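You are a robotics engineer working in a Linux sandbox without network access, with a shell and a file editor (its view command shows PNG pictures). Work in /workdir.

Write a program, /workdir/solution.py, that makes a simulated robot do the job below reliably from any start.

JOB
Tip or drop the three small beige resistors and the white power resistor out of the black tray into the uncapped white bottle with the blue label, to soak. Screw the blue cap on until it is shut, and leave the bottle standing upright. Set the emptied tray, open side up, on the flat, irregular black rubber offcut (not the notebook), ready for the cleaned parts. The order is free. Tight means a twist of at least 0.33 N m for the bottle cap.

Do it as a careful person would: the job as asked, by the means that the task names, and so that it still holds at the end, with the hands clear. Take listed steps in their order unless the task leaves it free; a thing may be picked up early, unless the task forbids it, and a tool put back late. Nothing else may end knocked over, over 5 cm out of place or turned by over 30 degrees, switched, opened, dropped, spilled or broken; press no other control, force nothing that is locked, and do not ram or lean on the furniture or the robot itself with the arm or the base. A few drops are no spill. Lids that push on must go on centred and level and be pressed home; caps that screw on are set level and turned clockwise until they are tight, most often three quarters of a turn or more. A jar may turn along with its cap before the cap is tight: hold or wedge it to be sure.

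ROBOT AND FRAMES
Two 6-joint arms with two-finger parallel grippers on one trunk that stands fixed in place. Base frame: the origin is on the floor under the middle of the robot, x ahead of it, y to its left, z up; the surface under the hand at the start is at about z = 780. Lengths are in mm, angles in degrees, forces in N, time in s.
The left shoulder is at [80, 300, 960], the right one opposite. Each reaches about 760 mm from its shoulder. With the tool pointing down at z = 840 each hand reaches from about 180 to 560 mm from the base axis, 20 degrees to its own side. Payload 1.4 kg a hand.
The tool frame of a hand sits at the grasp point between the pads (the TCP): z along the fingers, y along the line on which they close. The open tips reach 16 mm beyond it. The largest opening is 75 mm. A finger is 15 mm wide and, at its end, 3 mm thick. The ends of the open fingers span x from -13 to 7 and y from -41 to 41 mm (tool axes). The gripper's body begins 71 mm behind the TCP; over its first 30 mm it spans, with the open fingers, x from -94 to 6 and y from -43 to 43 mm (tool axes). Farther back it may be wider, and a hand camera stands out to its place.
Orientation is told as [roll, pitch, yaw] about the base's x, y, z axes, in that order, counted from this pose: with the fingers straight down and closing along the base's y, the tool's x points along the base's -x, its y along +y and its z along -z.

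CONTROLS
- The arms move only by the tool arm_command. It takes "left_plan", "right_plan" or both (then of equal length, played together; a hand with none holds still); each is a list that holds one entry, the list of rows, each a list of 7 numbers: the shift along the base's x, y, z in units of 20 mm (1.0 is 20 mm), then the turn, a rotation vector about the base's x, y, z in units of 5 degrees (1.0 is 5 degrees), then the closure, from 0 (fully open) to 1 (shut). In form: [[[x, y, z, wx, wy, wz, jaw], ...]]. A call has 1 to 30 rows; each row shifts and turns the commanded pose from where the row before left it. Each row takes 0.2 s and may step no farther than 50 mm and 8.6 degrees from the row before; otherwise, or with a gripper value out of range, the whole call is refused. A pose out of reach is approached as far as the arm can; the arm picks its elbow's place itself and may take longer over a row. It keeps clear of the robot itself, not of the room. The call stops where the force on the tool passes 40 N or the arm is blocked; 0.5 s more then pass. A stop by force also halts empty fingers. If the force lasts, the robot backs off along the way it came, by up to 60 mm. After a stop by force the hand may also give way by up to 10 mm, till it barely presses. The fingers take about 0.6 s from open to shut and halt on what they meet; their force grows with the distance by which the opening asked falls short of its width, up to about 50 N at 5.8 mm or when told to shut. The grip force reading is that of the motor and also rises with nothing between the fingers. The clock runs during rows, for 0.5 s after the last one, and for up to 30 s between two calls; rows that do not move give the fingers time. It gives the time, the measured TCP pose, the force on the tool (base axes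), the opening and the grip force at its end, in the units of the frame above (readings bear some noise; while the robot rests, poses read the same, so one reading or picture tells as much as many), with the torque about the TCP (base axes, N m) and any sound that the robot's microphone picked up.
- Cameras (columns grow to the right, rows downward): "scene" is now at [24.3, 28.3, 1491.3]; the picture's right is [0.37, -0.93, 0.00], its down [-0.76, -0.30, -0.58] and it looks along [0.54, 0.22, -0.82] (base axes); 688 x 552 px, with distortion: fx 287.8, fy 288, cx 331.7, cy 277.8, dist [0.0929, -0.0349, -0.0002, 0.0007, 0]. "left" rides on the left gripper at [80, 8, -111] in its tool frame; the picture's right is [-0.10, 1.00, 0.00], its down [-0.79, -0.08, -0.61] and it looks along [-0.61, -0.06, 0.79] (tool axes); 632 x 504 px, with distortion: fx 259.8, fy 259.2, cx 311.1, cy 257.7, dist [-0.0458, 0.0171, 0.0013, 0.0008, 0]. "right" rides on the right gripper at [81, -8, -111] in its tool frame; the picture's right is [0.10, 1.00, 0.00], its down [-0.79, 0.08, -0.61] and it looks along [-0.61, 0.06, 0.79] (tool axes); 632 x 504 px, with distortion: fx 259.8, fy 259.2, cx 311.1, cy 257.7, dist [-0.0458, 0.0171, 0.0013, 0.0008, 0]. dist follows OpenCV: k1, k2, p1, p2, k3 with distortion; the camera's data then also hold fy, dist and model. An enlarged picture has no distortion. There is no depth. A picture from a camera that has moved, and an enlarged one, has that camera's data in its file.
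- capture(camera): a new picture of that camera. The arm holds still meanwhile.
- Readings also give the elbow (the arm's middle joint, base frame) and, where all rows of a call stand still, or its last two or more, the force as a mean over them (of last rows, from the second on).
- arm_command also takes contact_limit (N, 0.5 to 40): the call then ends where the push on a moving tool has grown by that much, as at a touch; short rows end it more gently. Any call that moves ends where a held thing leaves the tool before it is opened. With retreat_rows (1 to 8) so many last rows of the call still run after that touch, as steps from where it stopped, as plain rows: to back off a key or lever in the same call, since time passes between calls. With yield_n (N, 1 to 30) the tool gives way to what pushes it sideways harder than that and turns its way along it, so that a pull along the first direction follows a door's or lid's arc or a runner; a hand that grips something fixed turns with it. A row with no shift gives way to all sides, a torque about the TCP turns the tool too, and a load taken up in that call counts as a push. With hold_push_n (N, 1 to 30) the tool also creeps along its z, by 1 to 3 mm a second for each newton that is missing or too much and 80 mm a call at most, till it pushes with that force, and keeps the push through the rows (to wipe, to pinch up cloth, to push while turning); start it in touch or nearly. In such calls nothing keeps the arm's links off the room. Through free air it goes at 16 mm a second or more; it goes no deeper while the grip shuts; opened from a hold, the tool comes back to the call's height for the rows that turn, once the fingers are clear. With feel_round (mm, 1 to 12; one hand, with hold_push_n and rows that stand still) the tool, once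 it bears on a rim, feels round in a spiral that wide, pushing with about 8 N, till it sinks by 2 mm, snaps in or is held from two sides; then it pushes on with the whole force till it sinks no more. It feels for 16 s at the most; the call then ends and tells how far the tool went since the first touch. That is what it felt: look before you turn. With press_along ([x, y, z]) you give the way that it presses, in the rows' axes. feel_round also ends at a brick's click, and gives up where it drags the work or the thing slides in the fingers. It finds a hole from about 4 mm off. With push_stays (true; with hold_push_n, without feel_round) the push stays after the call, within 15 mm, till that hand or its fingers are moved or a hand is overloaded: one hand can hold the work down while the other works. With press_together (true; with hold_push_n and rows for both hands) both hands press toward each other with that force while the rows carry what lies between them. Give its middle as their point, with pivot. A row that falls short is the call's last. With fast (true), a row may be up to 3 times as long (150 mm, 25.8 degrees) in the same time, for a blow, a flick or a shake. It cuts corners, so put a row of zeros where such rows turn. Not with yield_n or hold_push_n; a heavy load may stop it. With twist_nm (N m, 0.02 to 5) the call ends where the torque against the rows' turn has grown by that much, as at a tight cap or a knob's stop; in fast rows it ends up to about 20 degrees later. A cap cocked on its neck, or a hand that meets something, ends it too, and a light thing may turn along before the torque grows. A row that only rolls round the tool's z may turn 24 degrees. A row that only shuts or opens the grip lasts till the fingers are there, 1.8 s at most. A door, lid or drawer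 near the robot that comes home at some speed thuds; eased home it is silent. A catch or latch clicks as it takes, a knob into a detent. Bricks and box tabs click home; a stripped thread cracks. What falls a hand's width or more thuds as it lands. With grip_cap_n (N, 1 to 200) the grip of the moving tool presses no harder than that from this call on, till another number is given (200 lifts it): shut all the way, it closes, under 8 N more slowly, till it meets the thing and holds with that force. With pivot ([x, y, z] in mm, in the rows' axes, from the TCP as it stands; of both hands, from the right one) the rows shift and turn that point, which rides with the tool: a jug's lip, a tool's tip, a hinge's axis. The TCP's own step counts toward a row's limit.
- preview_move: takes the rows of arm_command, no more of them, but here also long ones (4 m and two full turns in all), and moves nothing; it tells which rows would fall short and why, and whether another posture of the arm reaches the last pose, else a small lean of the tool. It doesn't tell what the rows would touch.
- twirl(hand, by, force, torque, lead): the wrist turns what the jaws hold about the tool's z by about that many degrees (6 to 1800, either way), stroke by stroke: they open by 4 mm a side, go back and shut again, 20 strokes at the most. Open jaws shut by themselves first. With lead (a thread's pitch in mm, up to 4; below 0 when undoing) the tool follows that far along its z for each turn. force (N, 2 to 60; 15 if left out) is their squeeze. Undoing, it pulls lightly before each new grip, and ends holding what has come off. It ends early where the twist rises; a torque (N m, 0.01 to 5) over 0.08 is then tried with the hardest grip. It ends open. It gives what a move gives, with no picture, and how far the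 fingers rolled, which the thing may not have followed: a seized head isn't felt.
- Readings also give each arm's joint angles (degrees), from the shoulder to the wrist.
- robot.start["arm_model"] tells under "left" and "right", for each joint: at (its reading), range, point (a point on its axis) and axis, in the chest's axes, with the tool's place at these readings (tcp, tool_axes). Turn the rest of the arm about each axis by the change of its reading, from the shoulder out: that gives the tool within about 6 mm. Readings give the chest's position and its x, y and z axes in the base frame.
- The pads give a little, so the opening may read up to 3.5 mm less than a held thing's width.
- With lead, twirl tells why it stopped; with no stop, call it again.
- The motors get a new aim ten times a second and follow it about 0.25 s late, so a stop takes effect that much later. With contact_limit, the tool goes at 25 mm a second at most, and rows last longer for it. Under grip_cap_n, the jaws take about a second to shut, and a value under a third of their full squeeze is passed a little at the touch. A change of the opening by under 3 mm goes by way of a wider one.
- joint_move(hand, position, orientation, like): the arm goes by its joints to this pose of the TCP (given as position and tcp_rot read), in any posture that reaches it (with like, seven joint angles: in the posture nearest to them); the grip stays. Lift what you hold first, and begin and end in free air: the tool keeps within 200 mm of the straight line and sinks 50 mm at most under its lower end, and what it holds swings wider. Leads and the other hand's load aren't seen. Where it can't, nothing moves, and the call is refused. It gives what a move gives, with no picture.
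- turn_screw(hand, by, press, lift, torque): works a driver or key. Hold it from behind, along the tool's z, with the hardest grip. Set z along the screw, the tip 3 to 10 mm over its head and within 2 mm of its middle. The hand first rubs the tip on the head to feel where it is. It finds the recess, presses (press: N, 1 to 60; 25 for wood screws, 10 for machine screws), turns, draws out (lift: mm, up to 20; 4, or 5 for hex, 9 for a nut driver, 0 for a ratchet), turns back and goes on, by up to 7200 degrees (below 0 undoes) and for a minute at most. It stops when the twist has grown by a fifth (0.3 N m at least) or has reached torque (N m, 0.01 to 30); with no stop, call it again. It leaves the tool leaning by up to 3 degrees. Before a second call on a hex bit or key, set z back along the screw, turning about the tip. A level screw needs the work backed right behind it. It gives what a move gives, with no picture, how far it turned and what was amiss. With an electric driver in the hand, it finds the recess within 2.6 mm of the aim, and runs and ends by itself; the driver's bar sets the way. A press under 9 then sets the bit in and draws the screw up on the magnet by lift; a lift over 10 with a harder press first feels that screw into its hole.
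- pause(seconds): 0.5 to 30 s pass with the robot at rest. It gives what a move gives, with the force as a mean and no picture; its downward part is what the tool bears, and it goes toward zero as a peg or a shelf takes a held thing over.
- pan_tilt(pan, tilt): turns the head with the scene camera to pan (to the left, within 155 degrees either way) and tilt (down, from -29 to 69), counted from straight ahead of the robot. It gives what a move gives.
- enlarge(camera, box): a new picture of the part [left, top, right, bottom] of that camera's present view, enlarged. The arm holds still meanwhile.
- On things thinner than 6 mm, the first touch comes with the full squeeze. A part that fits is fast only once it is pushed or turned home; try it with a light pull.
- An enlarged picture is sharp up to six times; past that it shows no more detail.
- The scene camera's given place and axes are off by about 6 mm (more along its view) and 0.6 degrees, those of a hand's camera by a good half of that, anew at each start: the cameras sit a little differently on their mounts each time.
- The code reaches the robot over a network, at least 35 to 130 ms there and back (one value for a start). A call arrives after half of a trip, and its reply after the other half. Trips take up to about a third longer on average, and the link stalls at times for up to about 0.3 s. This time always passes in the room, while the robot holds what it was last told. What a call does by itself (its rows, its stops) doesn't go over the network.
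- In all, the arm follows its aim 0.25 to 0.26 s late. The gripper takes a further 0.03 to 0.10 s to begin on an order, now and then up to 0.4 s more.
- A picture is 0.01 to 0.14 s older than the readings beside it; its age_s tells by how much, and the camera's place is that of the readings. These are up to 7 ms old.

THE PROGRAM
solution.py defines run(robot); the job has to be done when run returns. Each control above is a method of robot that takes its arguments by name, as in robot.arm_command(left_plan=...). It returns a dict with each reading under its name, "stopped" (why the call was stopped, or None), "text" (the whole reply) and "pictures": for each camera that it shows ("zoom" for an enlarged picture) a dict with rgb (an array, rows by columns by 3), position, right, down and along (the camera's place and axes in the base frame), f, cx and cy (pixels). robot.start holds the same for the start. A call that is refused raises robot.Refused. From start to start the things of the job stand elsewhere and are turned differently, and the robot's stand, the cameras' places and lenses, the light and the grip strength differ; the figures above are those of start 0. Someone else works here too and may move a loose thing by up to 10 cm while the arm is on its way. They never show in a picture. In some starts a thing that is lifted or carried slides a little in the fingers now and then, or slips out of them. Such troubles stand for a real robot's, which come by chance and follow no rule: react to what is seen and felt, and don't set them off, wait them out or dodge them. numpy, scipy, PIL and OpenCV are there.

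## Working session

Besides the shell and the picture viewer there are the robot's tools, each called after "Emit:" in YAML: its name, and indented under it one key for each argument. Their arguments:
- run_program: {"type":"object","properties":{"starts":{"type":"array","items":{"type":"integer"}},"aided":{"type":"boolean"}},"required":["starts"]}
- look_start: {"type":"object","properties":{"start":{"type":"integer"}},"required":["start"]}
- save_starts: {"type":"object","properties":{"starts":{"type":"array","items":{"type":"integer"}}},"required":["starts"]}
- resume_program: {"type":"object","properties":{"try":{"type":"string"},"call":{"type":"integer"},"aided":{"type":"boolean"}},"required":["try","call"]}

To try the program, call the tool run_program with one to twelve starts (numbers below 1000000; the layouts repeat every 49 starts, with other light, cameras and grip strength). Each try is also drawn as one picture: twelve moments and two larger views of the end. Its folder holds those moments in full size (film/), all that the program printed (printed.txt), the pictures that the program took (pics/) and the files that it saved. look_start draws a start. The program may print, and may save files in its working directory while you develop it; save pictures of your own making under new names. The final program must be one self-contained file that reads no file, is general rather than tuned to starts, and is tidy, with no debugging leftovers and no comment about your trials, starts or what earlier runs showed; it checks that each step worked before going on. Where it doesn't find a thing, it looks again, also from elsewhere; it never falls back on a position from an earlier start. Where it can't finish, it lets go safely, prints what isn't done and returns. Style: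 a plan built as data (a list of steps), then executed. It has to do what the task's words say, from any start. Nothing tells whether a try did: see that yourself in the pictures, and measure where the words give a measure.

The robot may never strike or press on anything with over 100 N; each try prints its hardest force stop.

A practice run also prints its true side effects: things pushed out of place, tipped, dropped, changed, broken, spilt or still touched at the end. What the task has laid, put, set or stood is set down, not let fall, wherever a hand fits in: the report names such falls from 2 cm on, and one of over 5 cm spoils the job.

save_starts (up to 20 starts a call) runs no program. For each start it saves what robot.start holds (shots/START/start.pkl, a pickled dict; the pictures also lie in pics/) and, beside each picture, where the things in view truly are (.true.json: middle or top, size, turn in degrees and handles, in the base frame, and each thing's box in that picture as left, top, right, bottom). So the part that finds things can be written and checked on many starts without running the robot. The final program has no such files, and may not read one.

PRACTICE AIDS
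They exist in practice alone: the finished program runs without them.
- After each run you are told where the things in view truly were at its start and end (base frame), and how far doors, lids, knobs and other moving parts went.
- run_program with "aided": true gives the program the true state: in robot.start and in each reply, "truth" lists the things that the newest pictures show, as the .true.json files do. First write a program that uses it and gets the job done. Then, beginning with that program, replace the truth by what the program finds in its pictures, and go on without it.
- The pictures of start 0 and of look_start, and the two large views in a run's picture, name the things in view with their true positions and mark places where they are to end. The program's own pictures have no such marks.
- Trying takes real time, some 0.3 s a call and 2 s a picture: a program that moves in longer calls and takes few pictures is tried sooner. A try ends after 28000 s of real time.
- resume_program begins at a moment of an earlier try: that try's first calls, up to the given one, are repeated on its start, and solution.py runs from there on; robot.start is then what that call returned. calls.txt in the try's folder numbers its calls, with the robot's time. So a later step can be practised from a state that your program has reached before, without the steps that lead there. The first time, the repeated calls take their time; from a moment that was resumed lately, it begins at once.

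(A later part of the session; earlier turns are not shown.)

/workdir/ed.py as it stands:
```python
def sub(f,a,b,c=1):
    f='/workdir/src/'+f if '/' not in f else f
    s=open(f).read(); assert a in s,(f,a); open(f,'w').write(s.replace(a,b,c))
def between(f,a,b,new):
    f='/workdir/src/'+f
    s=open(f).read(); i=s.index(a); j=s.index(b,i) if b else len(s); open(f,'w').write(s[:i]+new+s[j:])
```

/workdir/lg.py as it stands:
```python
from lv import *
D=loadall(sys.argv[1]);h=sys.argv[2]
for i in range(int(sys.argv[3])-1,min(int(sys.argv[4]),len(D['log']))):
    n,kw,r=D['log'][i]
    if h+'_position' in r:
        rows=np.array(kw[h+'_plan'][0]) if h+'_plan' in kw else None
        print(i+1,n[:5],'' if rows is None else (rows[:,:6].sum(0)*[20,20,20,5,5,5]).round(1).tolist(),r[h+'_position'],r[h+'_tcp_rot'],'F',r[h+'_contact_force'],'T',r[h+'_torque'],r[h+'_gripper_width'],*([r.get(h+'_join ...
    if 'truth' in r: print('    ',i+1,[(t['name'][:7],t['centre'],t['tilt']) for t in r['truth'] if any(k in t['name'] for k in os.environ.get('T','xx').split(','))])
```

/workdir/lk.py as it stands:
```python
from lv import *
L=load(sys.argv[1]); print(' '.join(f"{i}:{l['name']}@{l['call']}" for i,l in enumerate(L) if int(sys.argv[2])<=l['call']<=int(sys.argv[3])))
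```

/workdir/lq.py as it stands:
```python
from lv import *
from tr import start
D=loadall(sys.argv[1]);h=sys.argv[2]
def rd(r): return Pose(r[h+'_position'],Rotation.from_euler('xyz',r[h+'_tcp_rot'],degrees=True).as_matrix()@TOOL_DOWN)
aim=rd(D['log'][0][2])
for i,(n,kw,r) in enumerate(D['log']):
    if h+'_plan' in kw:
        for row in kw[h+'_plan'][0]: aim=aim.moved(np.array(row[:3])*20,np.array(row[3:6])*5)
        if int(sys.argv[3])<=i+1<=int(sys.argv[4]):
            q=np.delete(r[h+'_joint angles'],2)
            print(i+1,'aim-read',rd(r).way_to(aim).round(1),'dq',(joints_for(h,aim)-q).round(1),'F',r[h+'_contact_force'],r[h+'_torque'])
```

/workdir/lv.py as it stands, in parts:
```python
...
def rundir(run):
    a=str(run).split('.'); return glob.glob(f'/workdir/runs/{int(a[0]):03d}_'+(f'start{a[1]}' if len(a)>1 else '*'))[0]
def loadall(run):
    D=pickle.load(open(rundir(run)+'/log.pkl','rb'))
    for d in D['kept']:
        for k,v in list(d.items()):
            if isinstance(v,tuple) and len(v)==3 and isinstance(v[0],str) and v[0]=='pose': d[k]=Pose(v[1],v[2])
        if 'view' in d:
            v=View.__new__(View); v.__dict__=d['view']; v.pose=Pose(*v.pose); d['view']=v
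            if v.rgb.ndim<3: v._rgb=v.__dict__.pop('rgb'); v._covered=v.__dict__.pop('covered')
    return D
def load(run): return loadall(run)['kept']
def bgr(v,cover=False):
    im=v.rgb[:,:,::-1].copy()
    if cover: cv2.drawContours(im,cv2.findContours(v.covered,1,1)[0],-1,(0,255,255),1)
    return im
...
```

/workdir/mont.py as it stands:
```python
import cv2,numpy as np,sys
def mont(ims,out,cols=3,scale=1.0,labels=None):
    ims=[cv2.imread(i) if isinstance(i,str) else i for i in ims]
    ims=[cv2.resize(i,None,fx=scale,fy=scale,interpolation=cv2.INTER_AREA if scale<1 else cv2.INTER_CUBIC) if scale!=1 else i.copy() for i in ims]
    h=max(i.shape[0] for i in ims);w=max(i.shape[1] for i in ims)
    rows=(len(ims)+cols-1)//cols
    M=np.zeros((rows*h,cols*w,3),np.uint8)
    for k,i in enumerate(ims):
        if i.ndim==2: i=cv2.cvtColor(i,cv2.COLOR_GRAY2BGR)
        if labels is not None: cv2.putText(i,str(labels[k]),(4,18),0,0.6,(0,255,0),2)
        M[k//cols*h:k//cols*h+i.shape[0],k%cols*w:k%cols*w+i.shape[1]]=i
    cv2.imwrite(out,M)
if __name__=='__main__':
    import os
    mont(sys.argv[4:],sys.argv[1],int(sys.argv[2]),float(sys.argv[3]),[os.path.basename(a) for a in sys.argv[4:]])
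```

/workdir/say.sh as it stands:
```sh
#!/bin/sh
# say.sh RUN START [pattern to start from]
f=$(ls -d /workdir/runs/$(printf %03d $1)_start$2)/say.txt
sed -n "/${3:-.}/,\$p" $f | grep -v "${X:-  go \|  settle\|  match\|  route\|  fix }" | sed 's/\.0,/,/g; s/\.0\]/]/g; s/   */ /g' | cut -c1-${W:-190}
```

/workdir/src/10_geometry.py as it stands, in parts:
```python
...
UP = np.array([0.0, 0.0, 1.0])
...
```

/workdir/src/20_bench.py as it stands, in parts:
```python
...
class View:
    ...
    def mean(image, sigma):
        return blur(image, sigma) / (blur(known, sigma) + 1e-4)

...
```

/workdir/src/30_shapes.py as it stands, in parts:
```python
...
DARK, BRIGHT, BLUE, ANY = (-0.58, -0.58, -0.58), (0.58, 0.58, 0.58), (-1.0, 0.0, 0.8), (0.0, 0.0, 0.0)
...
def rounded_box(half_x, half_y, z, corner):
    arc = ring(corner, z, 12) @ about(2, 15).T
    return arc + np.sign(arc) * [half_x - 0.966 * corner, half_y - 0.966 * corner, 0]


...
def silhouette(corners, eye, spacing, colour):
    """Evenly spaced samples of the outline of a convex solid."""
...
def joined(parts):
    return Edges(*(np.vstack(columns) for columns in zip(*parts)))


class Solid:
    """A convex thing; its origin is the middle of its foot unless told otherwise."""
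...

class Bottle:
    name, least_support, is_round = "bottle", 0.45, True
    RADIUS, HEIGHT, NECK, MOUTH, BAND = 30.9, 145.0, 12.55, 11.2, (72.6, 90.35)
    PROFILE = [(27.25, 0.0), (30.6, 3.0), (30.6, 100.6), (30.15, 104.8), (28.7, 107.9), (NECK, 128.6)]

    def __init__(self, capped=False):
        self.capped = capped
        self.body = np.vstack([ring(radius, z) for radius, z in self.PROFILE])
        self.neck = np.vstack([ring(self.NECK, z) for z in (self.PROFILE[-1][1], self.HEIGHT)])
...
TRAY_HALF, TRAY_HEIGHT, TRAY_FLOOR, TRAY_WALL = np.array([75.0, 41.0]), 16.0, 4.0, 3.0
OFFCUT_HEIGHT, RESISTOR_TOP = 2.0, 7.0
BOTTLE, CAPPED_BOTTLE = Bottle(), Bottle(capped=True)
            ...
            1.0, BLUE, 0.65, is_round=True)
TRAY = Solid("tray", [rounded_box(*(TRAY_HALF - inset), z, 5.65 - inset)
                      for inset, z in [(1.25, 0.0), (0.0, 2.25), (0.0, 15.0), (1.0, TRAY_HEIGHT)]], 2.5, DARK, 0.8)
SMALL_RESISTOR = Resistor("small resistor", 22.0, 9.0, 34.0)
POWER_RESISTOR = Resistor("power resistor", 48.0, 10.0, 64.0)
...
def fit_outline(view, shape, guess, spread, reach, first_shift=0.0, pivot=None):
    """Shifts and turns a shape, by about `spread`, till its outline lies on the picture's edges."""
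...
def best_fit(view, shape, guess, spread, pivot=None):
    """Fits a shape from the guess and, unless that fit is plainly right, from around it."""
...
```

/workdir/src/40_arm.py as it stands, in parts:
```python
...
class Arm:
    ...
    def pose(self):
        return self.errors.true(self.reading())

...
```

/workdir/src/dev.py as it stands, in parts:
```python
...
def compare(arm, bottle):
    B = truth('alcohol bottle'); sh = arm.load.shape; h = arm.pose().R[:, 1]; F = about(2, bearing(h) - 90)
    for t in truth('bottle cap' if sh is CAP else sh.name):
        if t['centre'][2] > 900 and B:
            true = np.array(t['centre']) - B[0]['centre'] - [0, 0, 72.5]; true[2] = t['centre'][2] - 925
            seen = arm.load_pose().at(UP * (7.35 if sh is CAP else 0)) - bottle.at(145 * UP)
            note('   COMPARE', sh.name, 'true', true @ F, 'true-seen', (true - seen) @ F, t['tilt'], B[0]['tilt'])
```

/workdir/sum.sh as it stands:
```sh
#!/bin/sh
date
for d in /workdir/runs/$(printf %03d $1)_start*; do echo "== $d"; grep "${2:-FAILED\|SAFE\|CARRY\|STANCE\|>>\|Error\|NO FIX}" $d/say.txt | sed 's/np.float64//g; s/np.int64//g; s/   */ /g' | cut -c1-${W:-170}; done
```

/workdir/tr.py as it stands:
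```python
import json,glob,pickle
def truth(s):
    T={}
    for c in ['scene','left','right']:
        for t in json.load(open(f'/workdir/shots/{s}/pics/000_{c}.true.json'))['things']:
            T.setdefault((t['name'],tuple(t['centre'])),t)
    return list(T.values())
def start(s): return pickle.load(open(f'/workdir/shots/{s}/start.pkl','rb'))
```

```bash
cd /workdir && ./sum.sh 16 'FAILED\|SAFE\|CARRY\|STANCE\|>>\|Error\|NO FIX\|ACT\|off in\|on neck'
```

```text
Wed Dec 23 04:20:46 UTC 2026
== /workdir/runs/016_start0
[0] ACT find the things and calibrate the hands
[66] ACT drop the resistors into the bottle
[69] CARRY bottle 15.4 left <[ -4.6 1.2 146.3] x[-0.93, 0.25, -0.26] z[0.25, -0.07, -0.97]> <[429.1 246. 780.1] x[1.0, 0.0, 0.0] z[0.0, 0.0, 1.0]>
[104] CARRY tray 15.89 right <[26.5 39.5 22. ] x[1.0, -0.0, 0.0] z[0.0, 0.0, -1.0]> <[ 493.6 -130.5 780. ] x[-0.99, -0.17, 0.0] z[0.0, 0.0, 1.0]>
[134] ACT drop the resistors into the bottle
[182] off in [ 0.1 -0.2 0.7 0.3 -0.3 0.3] 9.0
[189] ACT drop the resistors into the bottle
[224] off in [ 0.7 -0.5 -0.2 -0. 0. -0.1] 8.2
[231] ACT drop the resistors into the bottle
[267] off in [-0. -0.5 0.5 0.3 -0.1 -0.1] 8.0
[274] ACT drop the resistors into the bottle
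[317] off in [ 0.5 0.2 -0.5 0.2 0. 0.1] 8.0
[339] on neck scene [ 0. -0. 136.5] 0.0
[339] ACT lay the cap on the bottle
[411] on neck scene [ 0.5 -0.7 138.6] 0.56
[411] ACT screw the cap tight
[413] STANCE 10.11 ('right', (108.41685773973416), 35, (340))
[499] on neck left [ 0.3 0.1 132.3] 0.66
[508] on neck scene [ 0. -0.1 135.2] 0.66
[511] ACT set the tray on the rubber offcut
[513] CARRY tray 14.44 right <[ -5.8 -39.5 22.8] x[-0.97, 0.0, -0.26] z[0.26, 0.0, -0.97]> <[446.3 92.4 783. ] x[1.0, -0.03, 0.0] z[0.0, 0.0, 1.0]>
== /workdir/runs/016_start19
[0] ACT find the things and calibrate the hands
[29] NO FIX
[35] NO FIX
[65] ACT drop the resistors into the bottle
[68] CARRY bottle 12.45 left <[ -8.7 5. 144.5] x[-0.61, 0.35, -0.71] z[0.61, -0.35, -0.71]> <[ 493.2 -138.6 780.3] x[1.0, 0.0, 0.0] z[0.0, 0.0, 1.0]>
[94] NO FIX
[106] CARRY tray 16.19 right <[ 26.5 -39.5 22. ] x[1.0, -0.0, 0.0] z[0.0, 0.0, -1.0]> <[ 307.3 -398.8 780. ] x[-0.91, 0.41, 0.0] z[0.0, 0.0, 1.0]>
[123] >> arm_command stopped in row 1 (right hand): the held thing left the tool; the commanded pose is now the measured one ['stopped in row 1 (right hand): the held thi
[123] FAILED the right hand was stopped: stopped in row 1 (right hand): the held thing left the tool; the commanded pose is now the measured one
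[129] ACT drop the resistors into the bottle
[132] CARRY tray 16.19 right <[ 26.5 -39.5 22. ] x[1.0, -0.0, 0.0] z[0.0, 0.0, -1.0]> <[ 312.3 -385.3 780. ] x[-0.91, 0.41, 0.0] z[0.0, 0.0, 1.0]>
[162] ACT drop the resistors into the bottle
[199] off in [ 0.5 -0.5 -0.1 -0.1 -0.1 0.1] 9.0
[206] ACT drop the resistors into the bottle
[254] off in [-1.1 -1.8 -1.7 0. -0. 0.2] 8.1
[261] ACT drop the resistors into the bottle
[293] off in [-0.2 -0.5 0.4 -0.1 -0. -0. ] 8.1
[300] ACT drop the resistors into the bottle
[340] off in [ 0.6 -1. 0. -0. -0.7 0. ] 7.8
[360] on neck scene [ -0. -0. 136.5] 0.0
[360] ACT lay the cap on the bottle
[417] on neck scene [ 0. 0.1 138.2] 0.9
[417] ACT screw the cap tight
[419] STANCE 6.28 ('left', (-97.82021958649955), 45, (90))
[514] on neck right [ -0.2 0.4 132.6] 0.61
[523] on neck scene [ -0. 0. 134.7] 0.71
[526] ACT set the tray on the rubber offcut
[528] CARRY tray 16.6 right <[ 2.5 -39.5 22. ] x[1.0, -0.0, 0.0] z[0.0, 0.0, -1.0]> <[ 427.7 -268.4 783. ] x[-0.68, 0.73, 0.0] z[0.0, 0.0, 1.0]>
```

```bash
cd /workdir && ls -la --time-style=full-iso runs/016_start0 runs/016_start19 runs/015_start0 runs/015_start37 | cut -c24-; ls runs/016_start0/pics | wc -l; for r in 16.0 15.0 16.19; do python - $r <<'E'
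from lv import *
D=pickle.load(open(rundir(sys.argv[1])+'/log.pkl','rb'));last=None;o=[]
for i,(n,kw,r) in enumerate(D['log']):
    for t in r.get('truth',[]):
        if t['name']=='alcohol bottle':
            c=(*map(int,t['centre']),t['tilt'])
            if last is None or abs(np.subtract(c,last)).max()>1: o.append(f"{i+1}:{c}"); last=c
print(' '.join(o))
E
done
```

```text
nt      4096 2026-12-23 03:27:57.241933093 +0000 .
nt      4096 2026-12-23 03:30:28.681926292 +0000 ..
nt     20344 1970-01-01 00:00:00.000000000 +0000 calls.txt
nt      4096 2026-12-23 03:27:57.113933099 +0000 film
nt   1254598 1970-01-01 00:00:00.000000000 +0000 film.png
nt 518952452 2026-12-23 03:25:59.965938359 +0000 log.pkl
nt     28672 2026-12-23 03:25:58.181232918 +0000 pics
nt      1406 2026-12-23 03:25:58.973938404 +0000 printed.txt
nt     65145 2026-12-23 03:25:58.973938404 +0000 say.txt
nt     86091 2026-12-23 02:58:16.888510836 +0000 solution.py



nt      4096 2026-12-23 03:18:04.441959715 +0000 .
nt      4096 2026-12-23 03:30:28.681926292 +0000 ..
nt     15083 1970-01-01 00:00:00.000000000 +0000 calls.txt
nt      4096 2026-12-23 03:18:04.365959718 +0000 film
nt   1234100 1970-01-01 00:00:00.000000000 +0000 film.png
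nt 371198318 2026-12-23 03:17:03.613962446 +0000 log.pkl
nt     20480 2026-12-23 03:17:02.009414828 +0000 pics
nt      1509 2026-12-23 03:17:02.809962483 +0000 printed.txt
nt     51808 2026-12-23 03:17:02.809962483 +0000 say.txt
nt     86091 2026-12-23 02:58:19.021863358 +0000 solution.py



nt      4096 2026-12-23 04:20:28.021791595 +0000 .
nt      4096 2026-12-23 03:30:28.681926292 +0000 ..
nt     11577 1970-01-01 00:00:00.000000000 +0000 calls.txt
nt      4096 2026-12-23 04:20:27.953791598 +0000 film
nt   1247186 1970-01-01 00:00:00.000000000 +0000 film.png
nt 111154577 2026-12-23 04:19:43.189793608 +0000 log.pkl
nt     20480 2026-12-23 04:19:42.651364063 +0000 pics
nt         6 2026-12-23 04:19:43.069793613 +0000 printed.txt
nt     32073 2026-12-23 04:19:43.049793614 +0000 say.txt
nt     86328 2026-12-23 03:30:14.117930093 +0000 solution.py



nt      4096 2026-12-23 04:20:43.113790917 +0000 .
nt      4096 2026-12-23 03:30:28.681926292 +0000 ..
nt     11858 1970-01-01 00:00:00.000000000 +0000 calls.txt
nt      4096 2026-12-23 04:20:43.049790920 +0000 film
nt   1248018 1970-01-01 00:00:00.000000000 +0000 film.png
nt 115513169 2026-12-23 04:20:02.361792747 +0000 log.pkl
nt     20480 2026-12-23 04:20:01.843988501 +0000 pics
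nt       185 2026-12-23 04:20:02.245792752 +0000 printed.txt
nt     34620 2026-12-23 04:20:02.225792753 +0000 say.txt
nt     86328 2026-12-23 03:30:28.689902385 +0000 solution.py
426
1:(513, 228, 852, 0) 90:(510, 228, 859, 1) 92:(429, 239, 853, 1) 96:(429, 239, 857, 0) 97:(428, 239, 854, 1) 99:(428, 239, 852, 0) 471:(430, 239, 853, 1)
1:(513, 228, 852, 0) 109:(505, 228, 855, 2) 110:(508, 227, 858, 1) 111:(512, 227, 861, 1) 113:(438, 249, 854, 2) 117:(438, 251, 859, 1) 119:(438, 251, 853, 1) 121:(440, 253, 854, 1) 122:(442, 251, 853, 0)
1:(571, -42, 852, 0) 88:(562, -36, 854, 2) 89:(564, -37, 855, 2) 90:(571, -42, 863, 0) 92:(502, -137, 853, 1) 96:(497, -136, 853, 1) 99:(500, -139, 853, 0) 505:(498, -140, 853, 0) 507:(496, -139, 853, 1)
```

View /workdir/runs/016_start0/film.png

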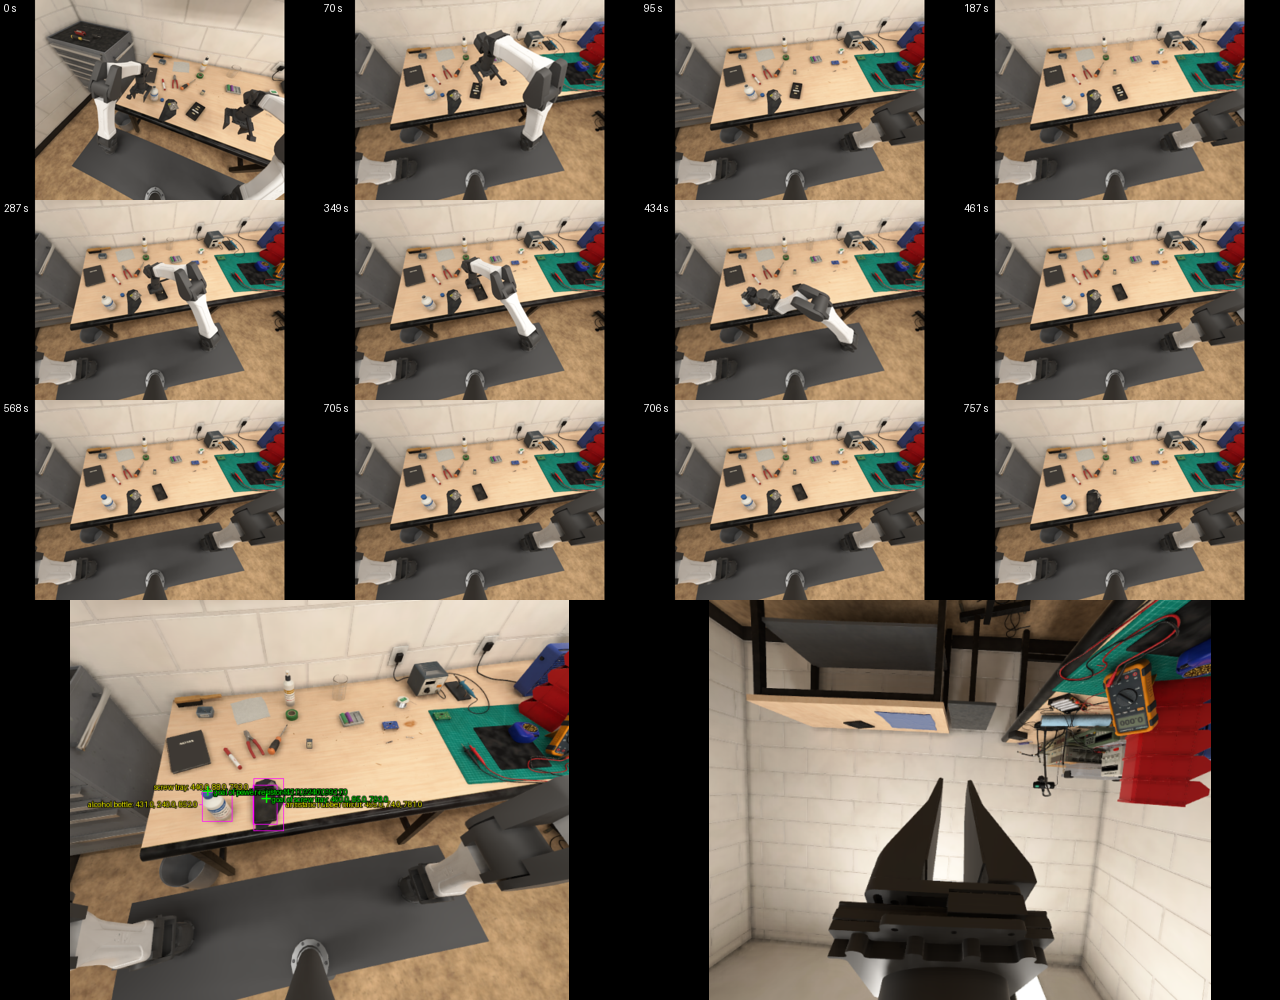

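```bash
cd /workdir && T=screw\ t python lg.py 16.19 right 116 126 | cut -c1-190; python lq.py 16.19 left 84 100 | cut -c1-150; python lk.py 16.0 405 412; python lk.py 16.0 495 545;python lk.py 16.19 510 525; python lk.py 16.19 550 555; python lk.py 16.19 25 36;python lk.py 16.0 320 339; ./say.sh 16 0 'ACT set the' | tail -12;  ./say.sh 16 19 'ACT screw' | grep " T \|TRUTH" | tail -12
```

```text
116 arm_c [3.7, 1.3, 4.9, 0.4, -1.5, 0.0] [280.6, -328.8, 816.6] [-2.5, -1.8, -24.0] F [2.6, -0.7, -0.9] T [-0.02, -0.01, 0.03] 17.5
     116 [('screw t', [288.0, -373.0, 788.0], 0)]
117 arm_c [-3.6, -0.8, -20.6, -0.4, 1.7, 0.2] [278.6, -328.4, 800.3] [-3.0, -1.2, -23.9] F [0.1, -1.5, 1.1] T [0.03, -0.01, 0.05] 17.5
     117 [('screw t', [288.0, -373.0, 788.0], 0)]
118 arm_c [0.9, -0.4, -0.8, -0.0, -0.2, 0.4] [278.5, -328.5, 798.6] [-3.2, -1.0, -23.5] F [1.4, -0.5, 0.7] T [-0.04, 0.14, -0.08] 17.5
     118 [('screw t', [288.0, -373.0, 788.0], 0)]
119 arm_c [4.1, 0.0, 4.9, -0.2, -1.4, -0.8] [279.9, -328.9, 799.9] [-3.1, -1.5, -24.0] F [4.7, -1.4, -2.7] T [-0.02, 0.02, -0.02] 17.5
     119 [('screw t', [288.0, -373.0, 788.0], 0)]
120 arm_c [0.0, 0.0, 0.0, 0.0, 0.0, 0.0] [281.1, -328.4, 800.3] [-3.0, -1.8, -23.9] F [1.0, -0.5, -0.4] T [0.02, -0.03, -0.01] 1.8
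     120 [('screw t', [288.0, -372.0, 788.0], 0)]
121 pause  [281.1, -328.4, 800.3] [-3.0, -1.8, -23.9] F [2.5, 0.1, -0.3] T [0.05, 0.02, 0.07] 1.8
     121 [('screw t', [288.0, -372.0, 788.0], 0)]
122 arm_c [5.1, -0.7, 19.6, -0.1, -0.8, 0.0] [284.7, -329.4, 818.5] [-2.8, -2.4, -24.0] F [0.9, 0.7, -2.6] T [-0.01, -0.05, 0.01] 0.0
     122 [('screw t', [293.0, -371.0, 788.0], 0)]
123 arm_c [-6.6, 0.9, -3.9, 0.1, 0.7, 0.0] [284.0, -329.3, 818.3] [-2.8, -2.5, -24.0] F [-1.5, 0.4, -0.2] T [0.04, 0.0, -0.02] 0.0
     123 [('screw t', [293.0, -371.0, 788.0], 0)]
124 arm_c [0.0, 0.0, 0.0, 0.0, 0.0, 0.0] [284.2, -329.4, 818.3] [-2.8, -2.5, -24.0] F [-3.1, 0.2, 0.3] T [0.0, -0.01, 0.02] 17.0
     124 [('screw t', [293.0, -371.0, 788.0], 0)]
125 arm_c [4.1, -0.6, 44.1, -0.1, -1.0, -0.0] [286.3, -329.9, 859.0] [-2.7, -2.7, -24.1] F [0.7, 0.0, -3.4] T [-0.02, -0.03, -0.05] 17.0
     125 [('screw t', [293.0, -371.0, 788.0], 0)]
126 arm_c [-264.1, -359.5, 300.3, -24.1, -45.2, -71.0] [26.7, -689.5, 1160.6] [0.2, -59.1, -95.0] F [0.7, -1.7, 2.0] T [0.06, 0.04, 0.0] 17.0
     126 [('screw t', [293.0, -371.0, 788.0], 0)]
84 aim-read [ 0.7 -1.4  9.3 -0.4 -0.5 -0.1] dq [ 0.1 -0.4 -1.   0.8 -0.   0.1] F [1.9, -1.9, -2.5] [-0.02, -0.05, -0.06]
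85 aim-read [-2.1  1.3  1.8  0.1  0.3  0.1] dq [-0.  -0.5  0.2  0.6 -0.   0.1] F [5.9, -3.7, -0.1] [0.0, -0.03, 0.02]
86 aim-read [-1.2  0.6  3.1 -0.  -0.   0.1] dq [-0.  -0.5  0.1  0.3 -0.   0.1] F [4.0, -2.1, 0.3] [-0.01, 0.02, -0.02]
88 aim-read [ 7.2 -5.4 16.9 -1.6 -2.5 -0. ] dq [ 0.1 -0.4 -1.5 -1.   0.1  0.1] F [-5.9, 4.6, -4.6] [-0.04, -0.09, -0.01]
89 aim-read [10.5 -7.8 21.9 -2.3 -3.5 -0. ] dq [ 0.1 -0.5 -1.8 -2.  -0.   0.1] F [-9.4, 6.1, -4.6] [0.01, 0.04, 0.0]
90 aim-read [ 9.3 -7.1 19.5 -2.2 -3.2 -0.2] dq [ 0.1 -0.5 -1.2 -2.2 -0.2 -0. ] F [0.0, 0.6, -1.4] [0.04, 0.01, -0.02]
92 aim-read [ 2.8 -6.2  7.2 -1.3 -0.8  0.3] dq [ 0.2  0.5 -1.6 -0.3  0.1  0.5] F [-4.9, 7.0, -2.8] [-0.03, -0.06, -0.07]
96 aim-read [ 4.6 -6.4 11.6 -1.6 -1.6  0.3] dq [ 0.2 -0.  -1.3 -1.   0.3  0.3] F [-5.6, 7.4, -4.5] [-0.03, -0.07, -0.04]
97 aim-read [ 6.9 -6.8 15.4 -1.9 -2.5 -0.1] dq [ 0.1 -0.3 -1.1 -1.7  0.3 -0.4] F [6.2, -6.0, 0.0] [0.01, 0.12, -0.03]
98 aim-read [ 4.7 -4.6 17.  -1.6 -2.2 -0.2] dq [ 0.1 -0.9 -0.7 -1.2  0.3 -0.4] F [9.5, -9.6, 1.9] [0.03, 0.16, 0.01]
99 aim-read [ 2.7 -4.6 -0.1 -0.6 -0.6 -0.3] dq [ 0.1  0.6 -0.6 -1.  -0.2 -0.2] F [0.2, 0.2, 0.1] [0.1, 0.15, 0.0]
100 aim-read [ 0.5 -2.  -2.5 -0.1  0.1 -0.2] dq [ 0.1  0.6 -0.6  0.  -0.2 -0. ] F [0.9, -0.2, 0.8] [0.06, 0.1, 0.04]
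175:wide@407 176:bottle@408 177:cap@411 178:scene@412
188:bottle@498 189:cap@499 190:scene@506 191:bottle@507 192:cap@508 193:scene@509 194:tray@510 195:scene@511 196:scene@512 197:bottle@513 198:wide@517 199:tray@518 200:wide@521 201:tray@522 202:held@529 203:wide@532 204:held@533 205:scene@542 206:tray@543
187:bottle@513 188:cap@514 189:scene@521 190:bottle@522 191:cap@523 192:scene@524 193:tray@525
204:scene@554 205:tray@555
14:tips@26 15:wide@29 16:wide@32 17:wide@35
126:scene@322 127:tray@323 128:res@324 129:map@325 130:map@326 131:map@327 132:map@328 133:map@329 134:map@330 135:map@331 136:scene@332 137:change@332 138:stray@333 139:stray@334 140:stray@335 141:stray@336 142:scene@337 143:bottle@338 144:cap@339
[511] ACT set the tray on the rubber offcut
[513] examine scene bottle [ 0.4 -1.2 0. 0. -0. 0. ] 0.65
[513] found bottle <[430.3 246.2 780. ] x[1, -0, 0] z[-0, -0, 1]>
[513] CARRY tray 14.44 right <[ -5.8 -39.5 22.8] x[-0.97, 0, -0.26] z[0.26, 0, -0.97]> <[446.3 92.4 783. ] x[1, -0.03, 0] z[0, 0, 1]>
[518] examine right tray [-0.1 0.8 -0.1 -0. 0. -0.2] 0.99
[522] examine right tray [-0.2 0.2 0.2 -0. 0.1 0. ] 0.99
[526] gripped tray 2.1 50.1 [-0.8 -0.5 -0. -0.4 0.3 0.2]
[529] in hand 2.1 [ 0.7 39.7 23.4] [-0.8 0.2 -0.1 -0.1 0.1 0.2] 0.94
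[533] in hand 2.1 [-5.8 39.9 25.3] [-6.5 0.2 2. -0. -0. 0. ] 0.87
[535] TRUTH [('screw t', [439, 86, 807], 88, 0)]
[539] TRUTH [('screw t', [440, 88, 793], 88, 3), ('empty a', [500, 59, 784], -52, 0)]
[543] examine scene tray [-5. 1.4 -0. -0. -0. 0.4] 0.67
[502] T 0.13 -0.06
[503] T 0.16 -0.05
[504] T 0.26 -0.13
[505] T 0.48 -0.34
[506] T 0.49 -0.34
[507] T 0.6 -0.41
[508] T 0.73 -0.54
[508] TRUTH [('alcohol', [496, -139, 853], 29, 1), ('bottle ', [496, -137, 921], -39, 1)]
[514] TRUTH [('alcohol', [496, -139, 853], 29, 1), ('bottle ', [496, -137, 921], -38, 1)]
[523] TRUTH [('alcohol', [496, -140, 852], 30, 0)]
[546] TRUTH [('screw t', [432, -265, 807], -137, 0)]
[551] TRUTH [('screw t', [433, -264, 793], -137, 3), ('empty a', [452, -326, 784], -97, 0)]
```

```bash
cd /workdir && python lv.py 16.0 4 0.6 177 189 192 206 204 138 139 140
```

```text
(no output)
```

View /workdir/v/a.png

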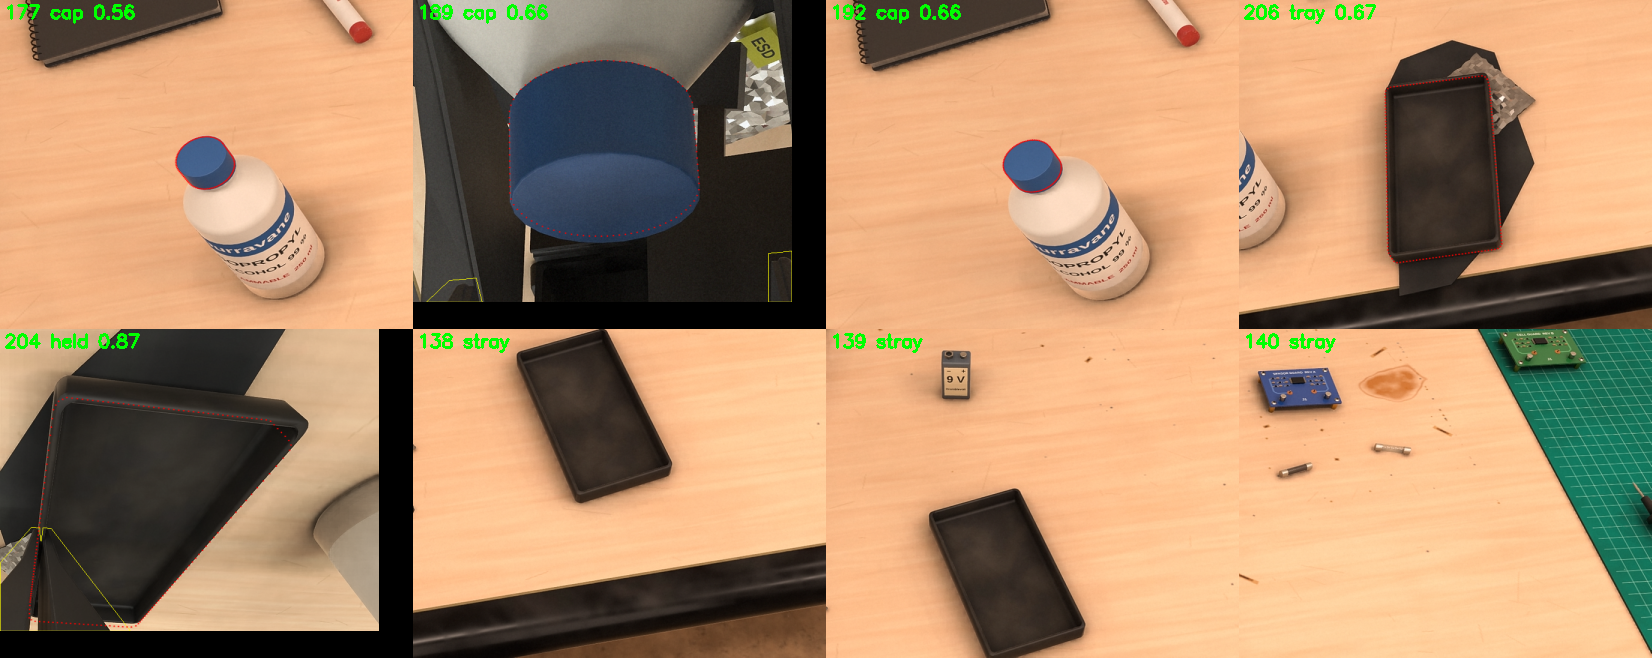

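```bash
cd /workdir && python - <<'E'
from ed import *
# tray with its rim
between('30_shapes.py','TRAY = Solid(','SMALL_RESISTOR =','TRAY = Tray()\n')
sub('30_shapes.py','class Bottle:','''class Tray(Solid):
    """Long along x. The inner edge of its rim shows even where it lies on something black."""

    def __init__(self):
        profile = [(1.25, 0.0), (0.0, 2.25), (0.0, 15.0), (1.0, TRAY_HEIGHT)]
        super().__init__("tray", [rounded_box(*(TRAY_HALF - inset), z, 5.65 - inset) for inset, z in profile], 2.5, ANY, 0.6)
        self.rim = silhouette(rounded_box(*(TRAY_HALF - RIM_IN), RIM_Z, 3.0), 1e4 * UP, 4.0, DARK)

    def edges(self, eye):
        return joined([super().edges(eye), self.rim])


class Bottle:''')
sub('30_shapes.py','OFFCUT_HEIGHT, RES','RIM_IN, RIM_Z = 2.6, 15.6\nOFFCUT_HEIGHT, RES')
E
cat > t15.py <<'E'
from lv import *
V=[]
for run,ks in [('16.0',[206,204,202,201,199,194]),('16.19',[205,193])]:
    L=load(run); V+=[L[k] for k in ks]
for RIM_IN,RIM_Z in [(2,16),(2.3,15.9),(2.6,15.6),(3,15),(3,16)]:
    T=Tray();o=[]
    for l in V:
        f=best_fit(l['view'],T,l['fit'],[8,8,3,2,2,3]); e,n,fo,st,m=fit_outline.last; r=e.colour.any(1)
        o.append(f"{f.support:.2f}({np.median(m[r&(st>7)]):.1f},{np.mean(st[r]>7):.1f},{np.linalg.norm(f.pose.p-l['fit'].p):.1f})")
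    print(RIM_IN,RIM_Z,' '.join(o))
ims=[cv2.resize((255*(bgr(V[k]['view'])/255.)**.5).astype(np.uint8)[50:480,150:560],None,fx=1.7,fy=1.7) for k in (0,6)]
mont(ims,'v/a.png',2,1,['',''])
E
python t15.py
```

```text
2 16 0.83(0.2,1.0,5.2) 0.92(-0.4,0.9,6.9) 0.90(-0.5,0.9,0.2) 0.91(-0.4,0.9,0.0) 0.88(-0.1,0.9,0.0) 0.95(0.0,1.0,0.6) 0.83(0.1,0.8,4.3) 0.90(-0.2,0.9,0.1)
2.3 15.9 0.83(0.2,1.0,5.2) 0.92(-0.4,0.9,6.9) 0.90(-0.5,0.9,0.2) 0.91(-0.4,0.9,0.0) 0.88(-0.1,0.9,0.0) 0.95(0.0,1.0,0.6) 0.83(0.1,0.8,4.3) 0.90(-0.2,0.9,0.1)
2.6 15.6 0.83(0.2,1.0,5.2) 0.92(-0.4,0.9,6.9) 0.90(-0.5,0.9,0.2) 0.91(-0.4,0.9,0.0) 0.88(-0.1,0.9,0.0) 0.95(0.0,1.0,0.6) 0.83(0.1,0.8,4.3) 0.90(-0.2,0.9,0.1)
3 15 0.83(0.2,1.0,5.2) 0.92(-0.4,0.9,6.9) 0.90(-0.5,0.9,0.2) 0.91(-0.4,0.9,0.0) 0.88(-0.1,0.9,0.0) 0.95(0.0,1.0,0.6) 0.83(0.1,0.8,4.3) 0.90(-0.2,0.9,0.1)
3 16 0.83(0.2,1.0,5.2) 0.92(-0.4,0.9,6.9) 0.90(-0.5,0.9,0.2) 0.91(-0.4,0.9,0.0) 0.88(-0.1,0.9,0.0) 0.95(0.0,1.0,0.6) 0.83(0.1,0.8,4.3) 0.90(-0.2,0.9,0.1)
```

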